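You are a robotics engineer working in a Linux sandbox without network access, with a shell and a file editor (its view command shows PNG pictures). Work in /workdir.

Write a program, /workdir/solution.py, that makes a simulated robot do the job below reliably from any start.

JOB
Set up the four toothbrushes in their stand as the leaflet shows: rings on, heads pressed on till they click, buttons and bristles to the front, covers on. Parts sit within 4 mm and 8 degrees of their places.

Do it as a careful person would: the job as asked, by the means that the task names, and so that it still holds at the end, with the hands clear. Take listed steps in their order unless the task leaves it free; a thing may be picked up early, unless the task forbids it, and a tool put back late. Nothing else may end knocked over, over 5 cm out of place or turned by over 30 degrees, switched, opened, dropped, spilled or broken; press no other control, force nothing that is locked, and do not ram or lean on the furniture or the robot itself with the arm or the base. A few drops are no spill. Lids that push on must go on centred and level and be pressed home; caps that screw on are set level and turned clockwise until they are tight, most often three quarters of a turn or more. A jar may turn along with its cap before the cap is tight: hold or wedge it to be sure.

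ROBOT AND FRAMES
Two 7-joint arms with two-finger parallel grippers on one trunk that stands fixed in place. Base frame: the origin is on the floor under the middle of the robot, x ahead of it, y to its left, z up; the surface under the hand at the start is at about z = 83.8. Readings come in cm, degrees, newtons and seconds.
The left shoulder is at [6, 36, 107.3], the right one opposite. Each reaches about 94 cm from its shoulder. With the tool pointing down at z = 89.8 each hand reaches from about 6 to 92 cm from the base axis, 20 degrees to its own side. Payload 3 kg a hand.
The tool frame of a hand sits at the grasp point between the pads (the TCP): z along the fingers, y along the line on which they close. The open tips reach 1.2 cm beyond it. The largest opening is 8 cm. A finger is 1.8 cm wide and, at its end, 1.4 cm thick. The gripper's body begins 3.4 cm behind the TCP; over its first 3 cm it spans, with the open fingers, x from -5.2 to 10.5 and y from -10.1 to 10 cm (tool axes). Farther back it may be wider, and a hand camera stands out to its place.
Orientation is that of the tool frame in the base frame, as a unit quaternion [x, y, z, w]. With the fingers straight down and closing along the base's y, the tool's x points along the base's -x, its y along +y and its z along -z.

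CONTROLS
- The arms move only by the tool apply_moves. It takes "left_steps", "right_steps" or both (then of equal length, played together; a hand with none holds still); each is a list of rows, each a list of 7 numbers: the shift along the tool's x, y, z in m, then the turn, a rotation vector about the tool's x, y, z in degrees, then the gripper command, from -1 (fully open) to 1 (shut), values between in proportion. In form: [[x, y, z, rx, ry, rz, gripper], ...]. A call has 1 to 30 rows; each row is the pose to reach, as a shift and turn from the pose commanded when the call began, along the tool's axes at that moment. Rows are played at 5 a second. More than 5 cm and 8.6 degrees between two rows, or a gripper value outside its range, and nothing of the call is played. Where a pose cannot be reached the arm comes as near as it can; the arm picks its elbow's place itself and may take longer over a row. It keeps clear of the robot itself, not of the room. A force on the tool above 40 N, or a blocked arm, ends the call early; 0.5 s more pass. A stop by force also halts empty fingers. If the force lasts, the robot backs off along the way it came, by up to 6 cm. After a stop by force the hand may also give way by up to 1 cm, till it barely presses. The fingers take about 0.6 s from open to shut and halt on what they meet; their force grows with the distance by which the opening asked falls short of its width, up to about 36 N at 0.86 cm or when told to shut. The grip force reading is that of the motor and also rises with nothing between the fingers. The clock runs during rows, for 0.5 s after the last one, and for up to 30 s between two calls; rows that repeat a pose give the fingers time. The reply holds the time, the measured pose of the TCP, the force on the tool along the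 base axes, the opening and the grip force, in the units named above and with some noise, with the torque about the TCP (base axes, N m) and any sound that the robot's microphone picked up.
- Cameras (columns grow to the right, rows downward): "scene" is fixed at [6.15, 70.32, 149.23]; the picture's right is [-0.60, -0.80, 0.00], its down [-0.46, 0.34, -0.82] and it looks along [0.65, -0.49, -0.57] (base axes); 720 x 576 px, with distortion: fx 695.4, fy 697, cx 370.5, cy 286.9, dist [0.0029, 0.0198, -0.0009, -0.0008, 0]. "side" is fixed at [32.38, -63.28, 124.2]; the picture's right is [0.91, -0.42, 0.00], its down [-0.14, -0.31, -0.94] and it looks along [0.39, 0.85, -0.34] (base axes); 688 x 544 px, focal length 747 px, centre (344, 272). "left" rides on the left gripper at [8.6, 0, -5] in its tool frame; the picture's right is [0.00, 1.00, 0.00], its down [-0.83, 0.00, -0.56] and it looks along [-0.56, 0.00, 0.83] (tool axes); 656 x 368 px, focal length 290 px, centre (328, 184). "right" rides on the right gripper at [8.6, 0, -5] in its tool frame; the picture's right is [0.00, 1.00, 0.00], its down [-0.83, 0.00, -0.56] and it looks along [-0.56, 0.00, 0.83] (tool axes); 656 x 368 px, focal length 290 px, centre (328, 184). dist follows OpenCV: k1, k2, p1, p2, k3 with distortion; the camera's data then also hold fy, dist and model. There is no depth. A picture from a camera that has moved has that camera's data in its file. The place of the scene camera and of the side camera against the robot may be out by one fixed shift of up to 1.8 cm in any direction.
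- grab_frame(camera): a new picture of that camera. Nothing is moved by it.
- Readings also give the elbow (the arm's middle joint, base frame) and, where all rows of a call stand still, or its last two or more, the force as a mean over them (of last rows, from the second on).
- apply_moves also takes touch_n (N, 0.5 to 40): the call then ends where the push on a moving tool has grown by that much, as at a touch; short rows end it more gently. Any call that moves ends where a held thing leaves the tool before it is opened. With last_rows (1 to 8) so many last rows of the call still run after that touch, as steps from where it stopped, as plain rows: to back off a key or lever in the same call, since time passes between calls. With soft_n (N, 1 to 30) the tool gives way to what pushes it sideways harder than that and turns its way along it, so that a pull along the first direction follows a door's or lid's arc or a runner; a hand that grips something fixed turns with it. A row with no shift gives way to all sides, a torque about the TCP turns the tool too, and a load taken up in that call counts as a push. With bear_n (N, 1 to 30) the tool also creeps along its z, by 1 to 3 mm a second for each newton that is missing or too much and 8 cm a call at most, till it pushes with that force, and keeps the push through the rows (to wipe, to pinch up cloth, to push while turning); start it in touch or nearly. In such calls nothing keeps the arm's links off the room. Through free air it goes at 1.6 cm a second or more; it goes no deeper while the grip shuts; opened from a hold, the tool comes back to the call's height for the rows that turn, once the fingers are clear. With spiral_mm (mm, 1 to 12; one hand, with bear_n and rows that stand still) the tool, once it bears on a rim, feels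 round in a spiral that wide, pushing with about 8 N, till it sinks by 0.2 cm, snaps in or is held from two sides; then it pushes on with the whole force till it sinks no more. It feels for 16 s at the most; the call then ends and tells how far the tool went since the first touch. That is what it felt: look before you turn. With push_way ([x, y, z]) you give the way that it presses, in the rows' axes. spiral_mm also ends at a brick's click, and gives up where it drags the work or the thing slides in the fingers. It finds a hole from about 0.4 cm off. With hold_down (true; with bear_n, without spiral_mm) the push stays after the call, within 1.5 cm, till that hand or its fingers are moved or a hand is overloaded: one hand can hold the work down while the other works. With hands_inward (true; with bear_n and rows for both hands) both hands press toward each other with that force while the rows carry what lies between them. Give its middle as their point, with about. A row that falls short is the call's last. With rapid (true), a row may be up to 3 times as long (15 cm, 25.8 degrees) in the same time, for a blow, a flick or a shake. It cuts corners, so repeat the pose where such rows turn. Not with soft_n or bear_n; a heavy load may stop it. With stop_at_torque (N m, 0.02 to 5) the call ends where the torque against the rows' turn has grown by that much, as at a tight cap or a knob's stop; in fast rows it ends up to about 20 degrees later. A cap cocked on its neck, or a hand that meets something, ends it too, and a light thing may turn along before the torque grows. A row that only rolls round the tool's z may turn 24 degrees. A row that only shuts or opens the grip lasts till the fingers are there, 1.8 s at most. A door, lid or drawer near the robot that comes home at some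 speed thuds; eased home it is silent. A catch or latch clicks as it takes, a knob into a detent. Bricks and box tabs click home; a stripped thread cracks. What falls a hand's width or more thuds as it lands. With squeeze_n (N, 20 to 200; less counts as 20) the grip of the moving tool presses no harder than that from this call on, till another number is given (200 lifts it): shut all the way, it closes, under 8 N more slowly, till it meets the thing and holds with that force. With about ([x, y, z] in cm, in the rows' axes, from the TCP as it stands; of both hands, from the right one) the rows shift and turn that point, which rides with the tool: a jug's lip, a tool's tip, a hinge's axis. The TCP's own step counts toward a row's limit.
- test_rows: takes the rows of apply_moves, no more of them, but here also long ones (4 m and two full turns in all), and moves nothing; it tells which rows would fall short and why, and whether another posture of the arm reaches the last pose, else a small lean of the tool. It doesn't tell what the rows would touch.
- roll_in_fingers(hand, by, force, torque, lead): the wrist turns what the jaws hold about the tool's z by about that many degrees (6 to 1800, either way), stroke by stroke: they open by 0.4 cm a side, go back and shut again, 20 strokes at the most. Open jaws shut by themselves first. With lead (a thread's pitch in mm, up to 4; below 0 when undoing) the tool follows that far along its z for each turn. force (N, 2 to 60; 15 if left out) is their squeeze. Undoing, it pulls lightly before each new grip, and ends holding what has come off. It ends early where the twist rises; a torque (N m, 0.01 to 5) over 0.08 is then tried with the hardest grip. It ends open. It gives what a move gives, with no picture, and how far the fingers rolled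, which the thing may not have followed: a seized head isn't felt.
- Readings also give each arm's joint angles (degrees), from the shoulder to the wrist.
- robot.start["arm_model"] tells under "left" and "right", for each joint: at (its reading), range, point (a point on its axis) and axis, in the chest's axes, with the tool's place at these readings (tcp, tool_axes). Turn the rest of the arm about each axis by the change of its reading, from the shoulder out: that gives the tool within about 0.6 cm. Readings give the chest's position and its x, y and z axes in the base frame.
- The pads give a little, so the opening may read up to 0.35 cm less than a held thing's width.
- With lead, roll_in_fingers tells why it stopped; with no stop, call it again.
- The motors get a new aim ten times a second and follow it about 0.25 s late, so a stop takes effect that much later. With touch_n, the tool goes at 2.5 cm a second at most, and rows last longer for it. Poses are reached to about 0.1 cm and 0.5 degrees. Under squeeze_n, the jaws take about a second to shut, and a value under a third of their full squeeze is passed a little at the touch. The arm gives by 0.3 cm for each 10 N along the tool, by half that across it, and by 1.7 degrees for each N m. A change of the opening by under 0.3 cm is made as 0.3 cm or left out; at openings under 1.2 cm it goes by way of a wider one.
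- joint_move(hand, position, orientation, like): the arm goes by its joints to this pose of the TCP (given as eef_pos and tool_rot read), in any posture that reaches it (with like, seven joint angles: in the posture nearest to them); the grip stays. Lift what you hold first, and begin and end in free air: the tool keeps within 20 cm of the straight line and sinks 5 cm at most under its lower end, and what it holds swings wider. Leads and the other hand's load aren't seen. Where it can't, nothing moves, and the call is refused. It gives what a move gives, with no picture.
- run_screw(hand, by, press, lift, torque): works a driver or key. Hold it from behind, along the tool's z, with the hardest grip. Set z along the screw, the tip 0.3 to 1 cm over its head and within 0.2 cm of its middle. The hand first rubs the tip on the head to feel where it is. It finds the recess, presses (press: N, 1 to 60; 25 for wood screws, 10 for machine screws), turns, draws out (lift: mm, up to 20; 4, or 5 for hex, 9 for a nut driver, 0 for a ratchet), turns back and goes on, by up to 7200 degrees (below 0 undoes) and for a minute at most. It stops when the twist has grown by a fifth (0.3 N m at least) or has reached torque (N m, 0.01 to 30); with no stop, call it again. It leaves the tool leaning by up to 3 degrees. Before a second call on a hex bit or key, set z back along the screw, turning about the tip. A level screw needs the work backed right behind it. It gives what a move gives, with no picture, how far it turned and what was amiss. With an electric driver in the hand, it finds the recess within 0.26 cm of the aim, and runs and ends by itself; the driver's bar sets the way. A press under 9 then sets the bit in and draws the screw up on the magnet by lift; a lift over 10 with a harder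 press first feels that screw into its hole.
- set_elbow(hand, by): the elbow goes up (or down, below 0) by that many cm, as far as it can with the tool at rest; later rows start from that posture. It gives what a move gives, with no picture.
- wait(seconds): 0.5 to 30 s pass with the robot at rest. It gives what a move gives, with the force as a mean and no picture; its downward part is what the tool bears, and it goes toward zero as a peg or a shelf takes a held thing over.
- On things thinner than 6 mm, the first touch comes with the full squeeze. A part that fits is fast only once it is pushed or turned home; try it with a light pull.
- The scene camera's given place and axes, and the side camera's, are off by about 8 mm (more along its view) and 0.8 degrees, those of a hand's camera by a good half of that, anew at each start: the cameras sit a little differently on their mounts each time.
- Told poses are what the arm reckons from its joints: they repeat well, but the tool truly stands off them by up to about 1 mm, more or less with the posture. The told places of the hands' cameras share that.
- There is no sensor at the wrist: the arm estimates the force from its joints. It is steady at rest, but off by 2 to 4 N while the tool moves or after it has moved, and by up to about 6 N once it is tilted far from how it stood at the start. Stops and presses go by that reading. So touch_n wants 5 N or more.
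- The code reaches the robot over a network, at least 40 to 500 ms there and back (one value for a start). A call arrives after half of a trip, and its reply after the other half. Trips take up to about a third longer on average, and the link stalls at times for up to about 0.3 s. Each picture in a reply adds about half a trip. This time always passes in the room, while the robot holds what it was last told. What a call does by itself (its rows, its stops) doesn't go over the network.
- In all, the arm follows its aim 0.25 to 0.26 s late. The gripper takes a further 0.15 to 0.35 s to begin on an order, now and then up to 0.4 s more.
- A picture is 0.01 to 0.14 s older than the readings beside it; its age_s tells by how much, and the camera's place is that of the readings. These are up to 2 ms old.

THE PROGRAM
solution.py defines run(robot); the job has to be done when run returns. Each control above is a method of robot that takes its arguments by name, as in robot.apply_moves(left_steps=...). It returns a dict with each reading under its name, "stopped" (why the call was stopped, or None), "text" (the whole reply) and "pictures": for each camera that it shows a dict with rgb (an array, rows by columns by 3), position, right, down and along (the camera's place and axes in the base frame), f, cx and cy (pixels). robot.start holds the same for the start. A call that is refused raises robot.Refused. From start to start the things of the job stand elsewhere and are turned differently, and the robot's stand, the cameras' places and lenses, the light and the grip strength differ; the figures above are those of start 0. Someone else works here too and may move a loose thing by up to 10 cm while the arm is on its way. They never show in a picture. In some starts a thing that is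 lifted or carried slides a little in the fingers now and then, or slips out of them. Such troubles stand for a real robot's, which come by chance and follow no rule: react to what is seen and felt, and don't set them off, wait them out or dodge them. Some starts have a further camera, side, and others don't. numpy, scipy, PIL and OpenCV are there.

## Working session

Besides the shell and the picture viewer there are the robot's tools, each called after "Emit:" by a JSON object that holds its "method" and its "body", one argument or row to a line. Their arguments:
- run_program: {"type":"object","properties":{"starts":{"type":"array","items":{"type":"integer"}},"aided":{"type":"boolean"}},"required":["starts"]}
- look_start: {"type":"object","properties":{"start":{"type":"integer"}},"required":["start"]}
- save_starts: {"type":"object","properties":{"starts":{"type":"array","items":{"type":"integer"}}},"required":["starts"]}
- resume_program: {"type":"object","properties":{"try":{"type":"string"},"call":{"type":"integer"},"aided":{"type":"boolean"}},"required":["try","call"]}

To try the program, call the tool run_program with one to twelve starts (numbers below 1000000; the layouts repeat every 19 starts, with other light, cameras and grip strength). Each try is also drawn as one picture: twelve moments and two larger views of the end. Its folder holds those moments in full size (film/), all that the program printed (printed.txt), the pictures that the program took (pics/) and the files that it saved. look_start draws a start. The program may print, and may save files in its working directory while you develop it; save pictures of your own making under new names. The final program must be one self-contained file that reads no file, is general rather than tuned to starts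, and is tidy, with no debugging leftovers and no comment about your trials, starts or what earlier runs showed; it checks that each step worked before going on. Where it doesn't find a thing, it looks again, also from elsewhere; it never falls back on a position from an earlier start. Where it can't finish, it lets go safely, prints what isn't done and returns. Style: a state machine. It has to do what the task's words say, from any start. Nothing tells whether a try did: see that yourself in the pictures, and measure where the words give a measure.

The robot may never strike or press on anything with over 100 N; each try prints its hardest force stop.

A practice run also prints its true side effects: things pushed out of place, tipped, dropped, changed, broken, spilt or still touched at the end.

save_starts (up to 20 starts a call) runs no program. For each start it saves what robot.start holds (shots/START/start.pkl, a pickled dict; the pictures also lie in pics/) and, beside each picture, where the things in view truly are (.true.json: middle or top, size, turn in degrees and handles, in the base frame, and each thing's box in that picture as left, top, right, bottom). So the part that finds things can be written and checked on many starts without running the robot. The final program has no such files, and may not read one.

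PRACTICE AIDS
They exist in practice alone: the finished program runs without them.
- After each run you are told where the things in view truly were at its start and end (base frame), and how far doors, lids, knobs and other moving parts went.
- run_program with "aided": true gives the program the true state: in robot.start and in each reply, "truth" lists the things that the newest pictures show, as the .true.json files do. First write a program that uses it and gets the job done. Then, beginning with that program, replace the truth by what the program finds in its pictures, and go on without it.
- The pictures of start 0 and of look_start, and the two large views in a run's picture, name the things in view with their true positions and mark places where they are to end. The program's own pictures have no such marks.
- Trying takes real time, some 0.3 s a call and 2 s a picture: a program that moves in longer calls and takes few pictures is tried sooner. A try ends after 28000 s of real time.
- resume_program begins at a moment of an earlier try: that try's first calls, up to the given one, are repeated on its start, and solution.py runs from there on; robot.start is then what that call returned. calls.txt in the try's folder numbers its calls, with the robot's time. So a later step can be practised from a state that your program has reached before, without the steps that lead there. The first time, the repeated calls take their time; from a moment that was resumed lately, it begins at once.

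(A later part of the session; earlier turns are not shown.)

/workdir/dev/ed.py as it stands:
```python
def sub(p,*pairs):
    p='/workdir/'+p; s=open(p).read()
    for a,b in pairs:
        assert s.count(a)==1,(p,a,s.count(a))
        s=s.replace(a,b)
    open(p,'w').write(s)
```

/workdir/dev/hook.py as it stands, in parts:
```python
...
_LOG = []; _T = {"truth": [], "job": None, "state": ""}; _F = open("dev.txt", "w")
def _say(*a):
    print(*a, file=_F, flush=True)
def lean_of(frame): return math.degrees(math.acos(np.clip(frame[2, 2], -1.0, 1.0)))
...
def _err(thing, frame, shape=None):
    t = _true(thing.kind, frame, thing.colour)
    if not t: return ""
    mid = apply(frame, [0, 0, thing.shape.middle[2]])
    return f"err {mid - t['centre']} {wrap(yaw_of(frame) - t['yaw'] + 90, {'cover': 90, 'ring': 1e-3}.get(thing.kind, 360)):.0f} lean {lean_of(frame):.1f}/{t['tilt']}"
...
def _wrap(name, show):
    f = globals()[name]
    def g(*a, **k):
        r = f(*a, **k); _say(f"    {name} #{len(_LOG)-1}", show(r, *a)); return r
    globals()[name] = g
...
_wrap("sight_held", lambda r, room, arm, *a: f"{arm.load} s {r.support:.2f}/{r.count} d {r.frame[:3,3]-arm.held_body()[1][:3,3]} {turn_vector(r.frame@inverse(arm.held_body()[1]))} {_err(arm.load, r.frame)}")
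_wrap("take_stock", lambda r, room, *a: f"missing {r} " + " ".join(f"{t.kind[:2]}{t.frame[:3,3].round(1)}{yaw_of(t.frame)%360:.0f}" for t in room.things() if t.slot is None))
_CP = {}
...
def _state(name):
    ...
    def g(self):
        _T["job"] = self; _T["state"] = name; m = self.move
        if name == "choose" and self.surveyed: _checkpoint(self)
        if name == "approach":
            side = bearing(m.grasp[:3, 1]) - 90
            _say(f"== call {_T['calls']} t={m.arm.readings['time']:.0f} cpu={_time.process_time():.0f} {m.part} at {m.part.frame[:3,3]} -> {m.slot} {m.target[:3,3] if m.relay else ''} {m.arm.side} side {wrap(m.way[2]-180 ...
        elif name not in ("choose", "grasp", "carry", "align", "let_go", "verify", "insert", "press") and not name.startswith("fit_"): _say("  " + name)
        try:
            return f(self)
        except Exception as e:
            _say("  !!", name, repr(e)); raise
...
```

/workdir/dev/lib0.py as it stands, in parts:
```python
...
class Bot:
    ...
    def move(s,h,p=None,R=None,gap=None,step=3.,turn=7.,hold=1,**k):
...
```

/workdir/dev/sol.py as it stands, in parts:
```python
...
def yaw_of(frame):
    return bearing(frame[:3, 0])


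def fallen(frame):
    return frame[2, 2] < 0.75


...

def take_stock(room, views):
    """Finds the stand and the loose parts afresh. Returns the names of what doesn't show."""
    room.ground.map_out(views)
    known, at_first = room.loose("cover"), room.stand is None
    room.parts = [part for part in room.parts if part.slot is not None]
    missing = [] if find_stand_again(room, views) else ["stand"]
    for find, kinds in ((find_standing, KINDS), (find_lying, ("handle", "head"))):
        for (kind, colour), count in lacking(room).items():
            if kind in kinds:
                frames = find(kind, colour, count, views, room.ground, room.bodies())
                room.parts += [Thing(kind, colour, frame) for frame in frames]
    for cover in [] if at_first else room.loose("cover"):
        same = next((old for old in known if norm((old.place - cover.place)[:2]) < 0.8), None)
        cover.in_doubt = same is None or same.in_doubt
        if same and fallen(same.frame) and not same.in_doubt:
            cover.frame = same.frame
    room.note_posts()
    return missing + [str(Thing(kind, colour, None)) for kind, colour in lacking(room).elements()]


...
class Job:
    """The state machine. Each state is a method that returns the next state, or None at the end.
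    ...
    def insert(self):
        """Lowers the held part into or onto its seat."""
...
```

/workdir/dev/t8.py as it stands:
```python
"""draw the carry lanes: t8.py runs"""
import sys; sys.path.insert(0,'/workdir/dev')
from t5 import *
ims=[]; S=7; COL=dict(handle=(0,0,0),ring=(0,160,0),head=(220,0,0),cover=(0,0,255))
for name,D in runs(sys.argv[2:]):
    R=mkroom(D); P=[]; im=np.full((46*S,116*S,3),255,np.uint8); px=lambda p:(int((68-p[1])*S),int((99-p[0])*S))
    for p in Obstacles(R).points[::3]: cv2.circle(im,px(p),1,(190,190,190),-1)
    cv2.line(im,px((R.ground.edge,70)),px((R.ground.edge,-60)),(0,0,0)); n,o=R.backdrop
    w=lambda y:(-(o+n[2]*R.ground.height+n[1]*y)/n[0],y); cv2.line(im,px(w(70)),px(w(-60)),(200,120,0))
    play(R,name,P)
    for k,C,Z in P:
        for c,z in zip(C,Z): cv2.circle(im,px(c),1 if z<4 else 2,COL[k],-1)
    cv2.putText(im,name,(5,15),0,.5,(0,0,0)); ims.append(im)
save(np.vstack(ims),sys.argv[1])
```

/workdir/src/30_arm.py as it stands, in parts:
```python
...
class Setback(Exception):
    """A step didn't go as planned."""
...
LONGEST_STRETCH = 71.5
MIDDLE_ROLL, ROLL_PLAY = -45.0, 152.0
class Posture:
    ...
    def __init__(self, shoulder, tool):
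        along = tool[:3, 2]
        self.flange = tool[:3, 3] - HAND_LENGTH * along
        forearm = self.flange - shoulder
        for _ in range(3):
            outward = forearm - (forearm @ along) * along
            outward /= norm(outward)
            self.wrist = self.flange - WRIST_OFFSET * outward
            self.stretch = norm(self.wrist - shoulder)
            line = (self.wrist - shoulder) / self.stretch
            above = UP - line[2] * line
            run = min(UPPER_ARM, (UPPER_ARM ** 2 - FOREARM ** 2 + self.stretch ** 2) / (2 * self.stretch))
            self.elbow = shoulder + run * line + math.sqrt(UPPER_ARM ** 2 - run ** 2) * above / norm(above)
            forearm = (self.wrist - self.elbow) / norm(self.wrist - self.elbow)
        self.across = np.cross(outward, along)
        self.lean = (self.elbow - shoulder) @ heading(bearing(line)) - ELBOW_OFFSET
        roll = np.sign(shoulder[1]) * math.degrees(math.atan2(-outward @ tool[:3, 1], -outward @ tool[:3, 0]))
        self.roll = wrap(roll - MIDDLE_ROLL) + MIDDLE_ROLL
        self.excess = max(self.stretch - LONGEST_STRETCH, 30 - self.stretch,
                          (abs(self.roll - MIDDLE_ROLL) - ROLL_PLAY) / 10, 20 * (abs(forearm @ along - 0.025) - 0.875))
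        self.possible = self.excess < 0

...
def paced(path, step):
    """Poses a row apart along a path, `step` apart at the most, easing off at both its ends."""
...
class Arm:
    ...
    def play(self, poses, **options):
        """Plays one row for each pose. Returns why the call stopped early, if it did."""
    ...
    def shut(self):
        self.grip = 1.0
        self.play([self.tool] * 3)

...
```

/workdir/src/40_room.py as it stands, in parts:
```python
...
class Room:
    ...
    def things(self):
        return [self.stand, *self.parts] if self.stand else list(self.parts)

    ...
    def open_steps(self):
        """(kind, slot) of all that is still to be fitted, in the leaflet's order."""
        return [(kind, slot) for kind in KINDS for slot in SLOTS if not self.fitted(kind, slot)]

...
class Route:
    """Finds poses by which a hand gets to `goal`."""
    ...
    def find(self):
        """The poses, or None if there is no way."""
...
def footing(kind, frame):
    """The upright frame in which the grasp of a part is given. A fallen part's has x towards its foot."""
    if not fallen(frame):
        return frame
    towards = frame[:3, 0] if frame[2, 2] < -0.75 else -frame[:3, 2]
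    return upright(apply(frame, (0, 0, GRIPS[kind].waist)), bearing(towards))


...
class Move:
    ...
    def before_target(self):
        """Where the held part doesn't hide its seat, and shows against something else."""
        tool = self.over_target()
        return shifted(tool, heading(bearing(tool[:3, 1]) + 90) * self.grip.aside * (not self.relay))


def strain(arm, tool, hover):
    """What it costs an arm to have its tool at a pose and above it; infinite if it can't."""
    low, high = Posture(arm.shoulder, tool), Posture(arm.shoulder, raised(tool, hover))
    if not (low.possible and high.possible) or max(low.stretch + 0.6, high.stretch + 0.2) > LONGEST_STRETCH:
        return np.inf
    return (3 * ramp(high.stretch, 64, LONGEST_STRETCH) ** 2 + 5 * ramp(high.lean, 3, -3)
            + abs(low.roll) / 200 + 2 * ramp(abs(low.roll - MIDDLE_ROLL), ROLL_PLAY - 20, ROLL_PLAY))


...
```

```bash
cd /workdir && cat > /tmp/e.py <<'EOF'
import sys,re; sys.path.insert(0,'/workdir/dev')
from ed import sub
sub('src/30_arm.py',
('''        self.excess = max(self.stretch - LONGEST_STRETCH, 30 - self.stretch,
                          (abs(self.roll - MIDDLE_ROLL) - ROLL_PLAY) / 10, 20 * (abs(forearm @ along - 0.025) - 0.875))
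''','''        self.bend = math.degrees(math.acos(forearm @ along))
        self.excess = max(self.stretch - LONGEST_STRETCH, 30 - self.stretch,
                          max(abs(self.roll - MIDDLE_ROLL) - ROLL_PLAY, 14 - self.bend, self.bend - 148) / 10)
'''))
sub('src/40_room.py',
('''    if not (low.possible and high.possible) or max(low.stretch + 0.6, high.stretch + 0.2) > LONGEST_STRETCH:
''','''    if max(low.excess, high.excess, low.stretch + 0.6 - LONGEST_STRETCH, high.stretch + 0.2 - LONGEST_STRETCH,
           25 - low.bend) > 0:
'''))
EOF
python3 /tmp/e.py; python3 dev/build.py
cat > dev/drop2.py <<'EOF'
# dev: open the fingers in mid-carry on purpose, to practise the recovery
_PLAN = eval(open("/workdir/dev/drops.txt").read()); _SEEN = collections.Counter()
_carry = Job.carry
def _carry3(self):
    m, arm = self.move, self.move.arm
    if not fallen(m.part.frame) and not getattr(m.part, "counted", 0):
        m.part.counted = 1; _SEEN[m.part.kind] += 1
        share = _PLAN.get((m.part.kind, _SEEN[m.part.kind]))
        if share:
            path = Route(self.room, arm, m.before_target()).find()
            poses = paced([arm.tool, *path], 1.1 if m.part.kind == "handle" else 1.8); n = int(share * len(poses))
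            while n > 24:
                arm.play(poses[:20]); poses, n = poses[20:], n - 20
            rows = arm.rows(poses[:n + 4])
            for r in rows[arm.side + "_steps"][max(0, n - 2):]: r[6] = 1 - (arm.gap + 1.0) / 4
            _say("    DROP", m.part, "from", (poses[n] @ arm.in_hand)[:3, 3])
            arm.readings.update(self.robot.apply_moves(**rows), heard=""); arm.load = None; arm.shut()
            raise Setback(f"the {m.part} was dropped on purpose")
    return _carry(self)
Job.carry = _carry3
MOST_SETBACKS = 16
EOF
cat > /tmp/e.py <<'EOF'
import sys,re; sys.path.insert(0,'/workdir/dev')
from ed import sub
sub('dev/hook.py',
('''{t.frame[:3,3].round(1)}{yaw_of(t.frame)%360:.0f}" for t in room.things() if t.slot is None))''',
 '''{t.frame[:3,3].round(1)}{yaw_of(footing(t.kind, t.frame))%360:.0f}{'F' * int(fallen(t.frame))}{'?' * t.in_doubt}" for t in room.things() if t.slot is None and (fallen(t.frame) or t.in_doubt or len(_LOG) < 30 or t.kind == room.open_steps()[0][0]))
    + " TRUE " + " ".join({f"{t['name'].split()[-1]}{np.round(t['centre'], 1)}/{t['tilt']}" for l in _LOG[-12:] for t in l["truth"] if t['tilt'] > 8}))
_wrap("sight_cover", lambda r, room, th, views: f"{len(views)} views {r[:3,3]} axis {r[:3,2]} {_err(th, r)}")'''),
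('''pitch {m.way[3]} cost''','''pitch {m.way[3]} {f'FALLEN obl {m.oblique} to lean {lean_of(m.target):.0f} ' * int(fallen(m.part.frame))}cost'''))
EOF
python3 /tmp/e.py; echo '{("handle",2):0.45, ("ring",2):0.8, ("head",2):0.35, ("head",4):0.8, ("cover",2):0.8, ("cover",4):0.65}' > dev/drops.txt; python3 dev/build.py dev/hook.py dev/drop2.py
```

```text
(no output)
```

Emit:
{"method": "run_program", "body": {
  "starts": [0,3],
  "aided": true
}}

```text
start 0: the program ran to its end; ended at 2923 s after 1020 calls; force stops 0; side effects: none; picture: runs/026_start0/film.png
truly, at the start (base frame, cm): toothbrush stand middle [68.2, 21.4, 85.6], turned -124.0 degrees; teal toothbrush handle middle [74.4, 46.4, 92.0], turned -89.0 degrees; yellow marker ring middle [65.3, 52.8, 85.0], turned -89.0 degrees; blue brush cover middle [66.3, 1.3, 85.8], turned -91.0 degrees; black toothbrush handle middle [74.1, 59.6, 92.0], turned -89.0 degrees; red marker ring middle [65.5, 39.6, 85.0], turned -89.0 degrees; blue brush cover middle [66.2, -5.3, 85.8], turned -91.0 degrees; pink toothbrush handle middle [74.5, 39.8, 92.0], turned -89.0 degrees; green marker ring middle [65.1, 59.4, 85.0], turned -89.0 degrees; blue brush cover middle [65.0, -13.8, 85.8], turned 74.0 degrees; purple toothbrush handle middle [74.2, 53.0, 92.0], turned -89.0 degrees; orange marker ring middle [65.4, 46.2, 85.0], turned -89.0 degrees; blue brush cover middle [66.1, -18.5, 85.8], turned -91.0 degrees; white brush head middle [75.2, 1.2, 88.2], turned -91.0 degrees; white brush head middle [75.2, -5.5, 88.2], turned -51.0 degrees; white brush head middle [75.1, -12.0, 88.2], turned -121.0 degrees
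truly, at the end (base frame, cm): toothbrush stand middle [68.2, 21.4, 85.6], turned -124.0 degrees; teal toothbrush handle middle [69.4, 45.2, 85.9], turned -153.0 degrees; yellow marker ring middle [65.3, 53.0, 85.0], turned -67.0 degrees; blue brush cover middle [69.1, 17.0, 88.6], turned -117.0 degrees; black toothbrush handle middle [69.7, 23.6, 92.1], turned -122.0 degrees; red marker ring middle [69.7, 23.6, 97.1], turned -121.0 degrees; blue brush cover middle [69.4, 23.7, 103.8], turned -126.0 degrees; pink toothbrush handle middle [66.9, 19.3, 92.1], turned -124.0 degrees; green marker ring middle [67.0, 19.4, 97.1], turned -129.0 degrees; blue brush cover middle [66.7, 19.5, 103.8], turned 146.0 degrees; purple toothbrush handle middle [64.0, 15.2, 92.1], turned -124.0 degrees; orange marker ring middle [64.0, 15.2, 97.1], turned -132.0 degrees; blue brush cover middle [66.1, -18.6, 85.8], turned -91.0 degrees; white brush head middle [69.5, 10.1, 84.6], turned -6.0 degrees; white brush head middle [66.8, 19.4, 101.1], turned -124.0 degrees; white brush head middle [69.6, 23.6, 101.1], turned -128.0 degrees
Setback: the teal handle was dropped on purpose.
Setback: no handle that is still needed was found within reach.
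Setback: no handle that is still needed was found within reach.
Setback: the red ring was dropped on purpose.
Setback: no ring that is still needed was found within reach.
Setback: the head was dropped on purpose.
Not found so far: head
Setback: the head was dropped on purpose.
Not found so far: head
Setback: the head is no longer where it was.
Not found so far: head
Setback: the head is no longer where it was.
Not found so far: head
Setback: the head is no longer where it was.
Not found so far: head
Setback: the head is no longer where it was.
Not found so far: head
Setback: the head is no longer where it was.
Not found so far: head
Setback: the cover was dropped on purpose.
Not found so far: head, cover
Not done: the handle of brush 1 from the left isn't fitted.
Not done: the ring of brush 1 from the left isn't fitted.
Not done: the head of brush 1 from the left isn't fitted.
Not done: the head of brush 4 from the left isn't fitted.
Not done: the cover of brush 1 from the left isn't fitted.
Not done: the cover of brush 4 from the left isn't fitted.

start 3: the program ran to its end; ended at 275 s after 99 calls; force stops 0; side effects: none; picture: runs/026_start3/film.png
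truly, at the start (base frame, cm): toothbrush stand middle [72.8, 11.8, 85.6], turned -101.0 degrees; teal toothbrush handle middle [72.0, 38.1, 92.0], turned -97.0 degrees; yellow marker ring middle [63.8, 45.8, 85.0], turned -97.0 degrees; blue brush cover middle [66.0, -7.7, 85.8], turned -96.0 degrees; black toothbrush handle middle [73.6, 51.2, 92.0], turned -97.0 degrees; red marker ring middle [62.2, 32.7, 85.0], turned -97.0 degrees; blue brush cover middle [65.2, -14.2, 85.8], turned -96.0 degrees; pink toothbrush handle middle [71.2, 31.6, 92.0], turned -97.0 degrees; green marker ring middle [64.6, 52.3, 85.0], turned -97.0 degrees; blue brush cover middle [64.5, -20.8, 85.8], turned -96.0 degrees; purple toothbrush handle middle [72.8, 44.7, 92.0], turned -97.0 degrees; orange marker ring middle [61.5, 37.7, 85.0], turned 27.0 degrees; blue brush cover middle [61.9, -26.8, 85.8], turned -92.0 degrees; white brush head middle [74.8, -8.7, 88.2], turned -96.0 degrees; white brush head middle [74.1, -15.3, 88.2], turned -56.0 degrees; white brush head middle [73.4, -21.8, 88.2], turned -126.0 degrees
truly, at the end (base frame, cm): toothbrush stand middle [72.8, 11.8, 85.6], turned -101.0 degrees; teal toothbrush handle middle [72.0, 38.1, 92.0], turned -97.0 degrees; yellow marker ring middle [63.8, 45.8, 85.0], turned -97.0 degrees; blue brush cover middle [66.0, -7.7, 85.8], turned -96.0 degrees; black toothbrush handle middle [73.6, 51.2, 92.0], turned -97.0 degrees; red marker ring middle [62.2, 32.7, 85.0], turned -97.0 degrees; blue brush cover middle [65.2, -14.2, 85.8], turned -96.0 degrees; pink toothbrush handle middle [64.8, 26.0, 91.2], turned 58.0 degrees; green marker ring middle [64.6, 52.3, 85.0], turned -97.0 degrees; blue brush cover middle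 [64.5, -20.8, 85.8], turned -96.0 degrees; purple toothbrush handle middle [71.4, 4.5, 92.1], turned -101.0 degrees; orange marker ring middle [61.5, 37.7, 85.0], turned 27.0 degrees; blue brush cover middle [61.9, -26.8, 85.8], turned -92.0 degrees; white brush head middle [74.8, -8.7, 88.2], turned -96.0 degrees; white brush head middle [74.1, -15.3, 88.2], turned -56.0 degrees; white brush head middle [73.4, -21.8, 88.2], turned -126.0 degrees
Setback: the pink handle was dropped on purpose.
Setback: row 1 steps farther than a row can; nothing moved.
Setback: there is no clear way for the right hand.
Setback: there is no clear way for the right hand.
Setback: there is no clear way for the right hand.
Setback: there is no clear way for the right hand.
Setback: there is no clear way for the right hand.
Setback: there is no clear way for the right hand.
Setback: there is no clear way for the right hand.
Setback: there is no clear way for the right hand.
Setback: there is no clear way for the right hand.
Setback: there is no clear way for the right hand.
Setback: there is no clear way for the right hand.
Setback: there is no clear way for the right hand.
Setback: there is no clear way for the right hand.
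Setback: there is no clear way for the right hand.
Setback: there is no clear way for the right hand.
While clearing away: there is no clear way for the right hand.
Not done: the handle of brush 1 from the left isn't fitted.
Not done: the handle of brush 2 from the left isn't fitted.
Not done: the handle of brush 3 from the left isn't fitted.
Not done: the ring of brush 1 from the left isn't fitted.
Not done: the ring of brush 2 from the left isn't fitted.
Not done: the ring of brush 3 from the left isn't fitted.
Not done: the ring of brush 4 from the left isn't fitted.
Not done: the head of brush 1 from the left isn't fitted.
Not done: the head of brush 2 from the left isn't fitted.
Not done: the head of brush 3 from the left isn't fitted.
Not done: the head of brush 4 from the left isn't fitted.
Not done: the cover of brush 1 from the left isn't fitted.
Not done: the cover of brush 2 from the left isn't fitted.
Not done: the cover of brush 3 from the left isn't fitted.
Not done: the cover of brush 4 from the left isn't fitted.
```

```bash
cd /workdir && grep -E "DROP|take_stock|!!|FALLEN|UNTWIST|REACH|sight_cover|sight_loose.*None" runs/026_start0/dev.txt | sed 's/take_stock/ts/' | cut -c1-330 | awk '{k=$1 $3 $4; if(k!=p)print; p=k}' | head -40; echo; grep -A12 DROP runs/026_start3/dev.txt | cut -c1-250; tail -3 runs/026_start3/calls.txt; python3 - <<'EOF'
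import cv2,glob,numpy as np
f=[sorted(glob.glob(f'/workdir/runs/026_start{s}/film/*')) for s in (0,3)]; print(f[0][-3:])
EOF
```

```text
    ts #11 missing [] st[68.2 21.4 83.8]146 ha[74.4 46.3 84.6]181 ha[74.1 59.6 84.6]181 ha[74.5 39.7 84.6]182 ha[74.2 52.9 84.6]181 ri[65.2 52.8 84.6]355 ri[65.5 39.5 84.6]358 ri[65.1 59.4 84.6]8 ri[65.4 46.2 84.6]1 he[75.3  1.1 84.7]182 he[ 75.2 -12.   84.6]149 he[ 75.2 -18.6  84.6]182 he[75.3 -5.4 84.7]223 co[66.2 -5.3 84.6]90
    DROP teal handle from [69.03 39.04 85.05]
    ts #27 missing [] st[68.3 21.3 83.8]146 ha[74.5 39.8 84.6]181 ha[74.2 52.9 84.7]180 ri[65.3 52.7 84.7]349 ri[65.4 39.5 84.6]30 ri[65.1 59.4 84.6]348 ri[65.4 46.2 84.6]343 he[ 75.2 -12.   84.6]150 he[75.2 -5.4 84.6]223 he[75.3  1.1 84.7]180 he[ 75.2 -18.6  84.6]180 co[66.2 -5.3 84.6]90 co[ 66.1 -18.6  84.5]89 co[66.3  1.3 84.
  !! choose Setback('no handle that is still needed was found within reach')
    ts #46 missing [] ha[68.2 39.7 86.3]67F TRUE handle[65.2 33.  85.5]/96
== call 146 t=395 cpu=112 teal handle at [68.17 39.73 86.3 ] -> 0 [64.83 50.96 87.07] left side 0 pitch -12 FALLEN obl 0.0 to lean 96 cost 1.4
    ts #61 missing [] ha[65.8 51.8 85.9]117F TRUE handle[69.2 45.2 85.9]/90
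== call 189 t=487 cpu=149 teal handle at [65.84 51.79 85.9 ] -> 0 [64.8  51.01 85.9 ] left side -15 pitch 0 FALLEN obl -15.0 to lean 90 cost 2.7
    ts #75 missing [] ha[66.  51.9 86. ]117F TRUE handle[69.4 45.3 85.9]/90
== call 227 t=592 cpu=184 teal handle at [66.05 51.9  86.  ] -> 0 [64.8  51.01 85.99] left side -15 pitch 0 FALLEN obl -15.0 to lean 90 cost 2.8
    ts #89 missing [] ha[66.  51.7 86. ]117F TRUE handle[69.4 45.2 85.9]/90
  !! choose Setback('no handle that is still needed was found within reach')
    ts #101 missing [] ha[66.  51.7 86. ]117F TRUE handle[69.4 45.2 85.9]/90
    DROP red ring from [ 68.55  25.23 100.61]
    UNTWIST left [ 66.03   7.97 108.82] [87.9, 31.2, -72.3, 102.6, 29.6, 55.4, 7.6]
    ts #118 missing [] ha[66.1 51.7 86. ]117F TRUE 
  !! choose Setback('no ring that is still needed was found within reach')
    ts #134 missing [] ha[66.  51.8 86.1]117F TRUE 
    DROP head from [71.04  4.12 88.89]
    ts #154 missing ['head'] ha[66.  51.7 86.1]117F TRUE head[69.5 10.3 84.6]/91 handle[69.4 45.2 85.9]/90 ring[69.7 23.6 97.1]/180
    UNTWIST right [ 65.99   2.05 108.8 ] [163.8, -41.3, -110.8, 87.6, -52.6, 70.1, 59.9]
    ts #166 missing ['head'] ha[66.  51.7 86.1]117F TRUE head[69.5 10.3 84.6]/91 handle[69.4 45.2 85.9]/90 ring[69.7 23.6 97.1]/180
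    DROP head from [66.02 12.12 98.71]
    ts #183 missing ['head', 'head'] ha[66.  51.7 86.1]117F TRUE handle[69.4 45.2 85.9]/90 ring[69.7 23.6 97.1]/180 head[69.5 10.1 84.6]/91
    ts #195 missing ['head'] ha[66.1 51.7 86.1]117F he[73.1  9.7 84.7]355F TRUE handle[69.4 45.2 85.9]/90 ring[69.7 23.6 97.1]/180 head[69.5 10.1 84.6]/91
== call 588 t=1648 cpu=703 head at [73.13  9.68 84.68] -> 3 [74.5  -2.   85.49] right side -30 pitch 12 FALLEN obl -30.0 to lean 88 cost 6.3
    sight_loose #197 head None
  !! approach Setback('the head is no longer where it was')
    ts #209 missing ['head', 'head'] ha[66.1 51.7 86. ]117F TRUE handle[69.4 45.2 85.9]/90 ring[69.7 23.6 97.1]/180 head[69.5 10.1 84.6]/91
    ts #221 missing ['head'] ha[66.  51.7 86.1]117F he[73.1  9.7 84.8]355F TRUE handle[69.4 45.2 85.9]/90 ring[69.7 23.6 97.1]/180 head[69.5 10.1 84.6]/91
== call 657 t=1850 cpu=815 head at [73.06  9.68 84.79] -> 3 [74.5  -2.   85.49] right side -45 pitch 12 FALLEN obl -45.0 to lean 89 cost 7.0
    sight_loose #223 head None
  !! approach Setback('the head is no longer where it was')
    ts #235 missing ['head', 'head'] ha[66.  51.7 86. ]117F TRUE handle[69.4 45.2 85.9]/90 ring[69.7 23.6 97.1]/180 head[69.5 10.1 84.6]/91
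    ts #247 missing ['head'] ha[66.  51.7 86.1]117F he[73.1  9.7 84.7]355F TRUE handle[69.4 45.2 85.9]/90 ring[69.7 23.6 97.1]/180 head[69.5 10.1 84.6]/91
== call 719 t=2038 cpu=916 head at [73.1   9.67 84.7 ] -> 3 [74.5  -2.   85.49] right side -30 pitch 12 FALLEN obl -30.0 to lean 88 cost 9.3
    sight_loose #249 head None
  !! approach Setback('the head is no longer where it was')
    ts #261 missing ['head', 'head'] ha[66.1 51.7 86. ]117F TRUE handle[69.4 45.2 85.9]/90 ring[69.7 23.6 97.1]/180 head[69.5 10.1 84.6]/91
    ts #273 missing ['head'] ha[66.  51.7 86.1]117F he[73.1  9.7 84.7]355F TRUE handle[69.4 45.2 85.9]/90 ring[69.7 23.6 97.1]/180 head[69.5 10.1 84.6]/91

    DROP pink handle from [66.93 21.12 84.26]
  recover
  survey
    take_stock #27 missing [] st[72.7 11.9 83.8]169 ha[71.9 38.2 84.6]175 ha[73.4 51.3 84.6]172 ri[63.7 45.8 84.6]337 ri[62.1 32.7 84.6]349 ri[64.5 52.4 84.6]3 ri[61.4 37.7 84.6]6 he[ 74.2 -15.2  84.6]218 he[ 72.7 -28.4  84.6]168 he[74.9 -8.7 84.6]16
  inspect
    sight_fitted #28 stand s 0.85/312 own 0.78 b 0.00 d [ 0.06 -0.04  0.01] -0 err [-0.04  0.04  0.01] 0 lean 0.0/0
    sight_fitted #28 purple handle s 0.98/125 own 0.97 b 1.00 d [-0.03  0.04  0.  ] 2 err [-0.03 -0.04  0.05] 2 lean 0.1/0
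== call 83 t=241 cpu=62 pink handle at [66.89 23.5  85.11] -> 2 [65.  26.  83.8] right side -180 pitch 5 FALLEN obl 0.0 to lean 0 cost 3.6
    sight_loose #29 pink handle d [ 0.01 -0.09  0.13] -0 err [-0.12 -0.01  0.05] -91 lean 90.7/90
      play t=254.5 {'touch_n': 6} n=18 at [62.7  13.87 85.49] left [ 0.03  0.01 -0.01] F [-0.7 -2.4  1.8] gap 4.41 heard '' 
      REACH right row 26 (row 26: joint 5 at its end (1 is at the shoulder); short by 0.2 cm and 3.0 degrees) [45.6, 47.3, -0.4, 78.7, -163.4, 25.7, 12.3] [26.19, -15.49, 122.7]
      play t=264.3 {} n=9 at [64.99 23.13 94.47] left [ 0.18 -2.54 -0.56] F [ 0.2 -0.8  0.6] gap 2.43 heard '' 
  !! carry Refused('row 1 steps farther than a row can; nothing moved')
96 271.5 s apply_moves
97 273.3 s apply_moves
98 274.8 s apply_moves
['/workdir/runs/026_start0/film/09_1966s.png', '/workdir/runs/026_start0/film/10_2436s.png', '/workdir/runs/026_start0/film/11_2923s.png']
```

View /workdir/runs/026_start3/film.png

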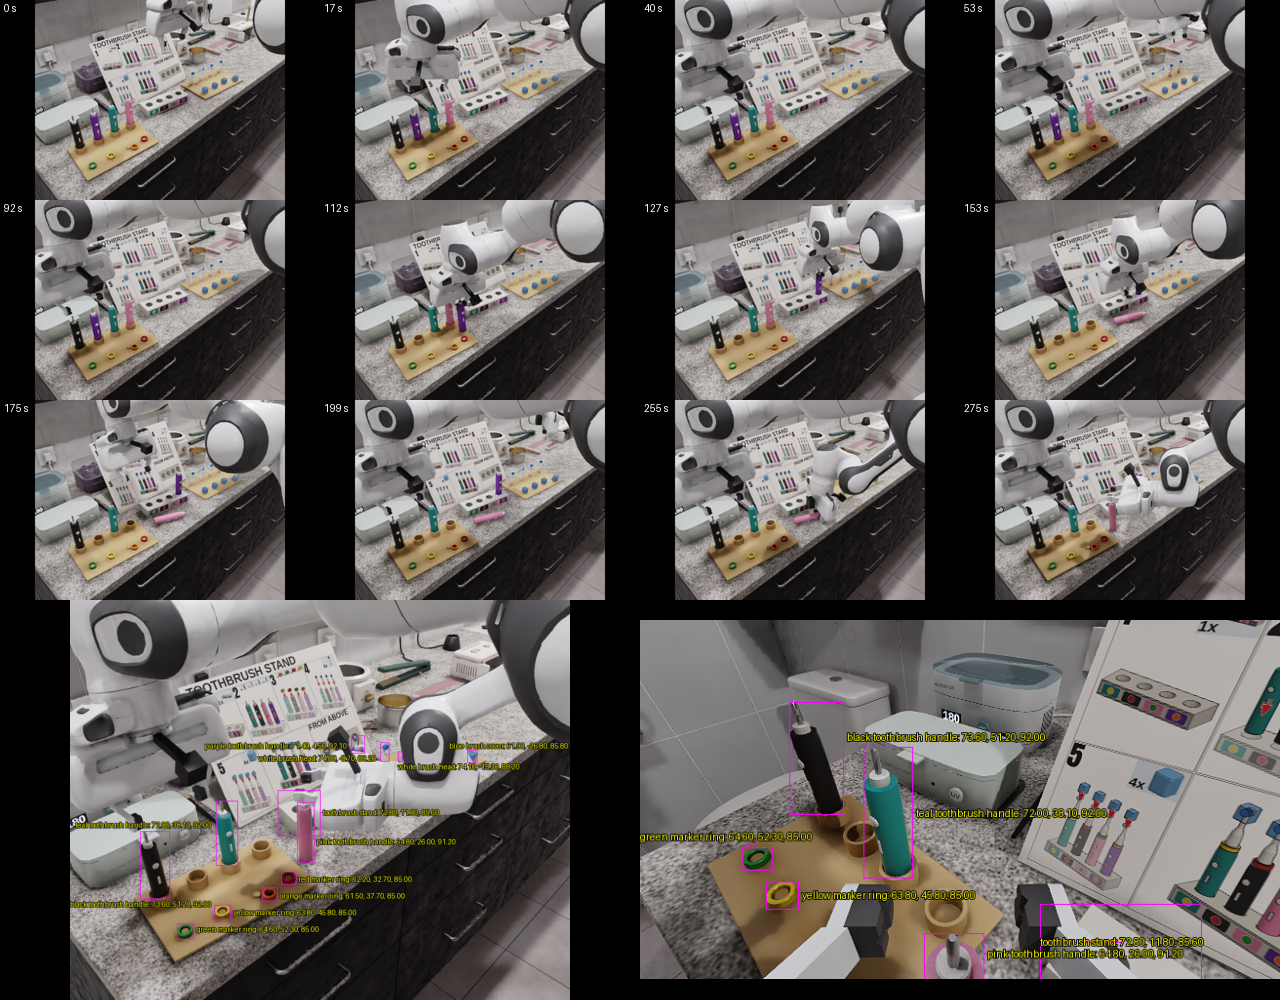

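```bash
cd /workdir; wc -l src/*.py; ls runs | tail -10
```

```text
   108 src/00_head.py
   199 src/10_shapes.py
   405 src/20_vision.py
   289 src/25_finding.py
   186 src/30_arm.py
   560 src/40_room.py
   130 src/45_stock.py
   414 src/50_job.py
  2291 total
022_start3
022_start8
023_start14
023_start15
023_start16
023_start17
024_start17
025_start16
026_start0
026_start3
```

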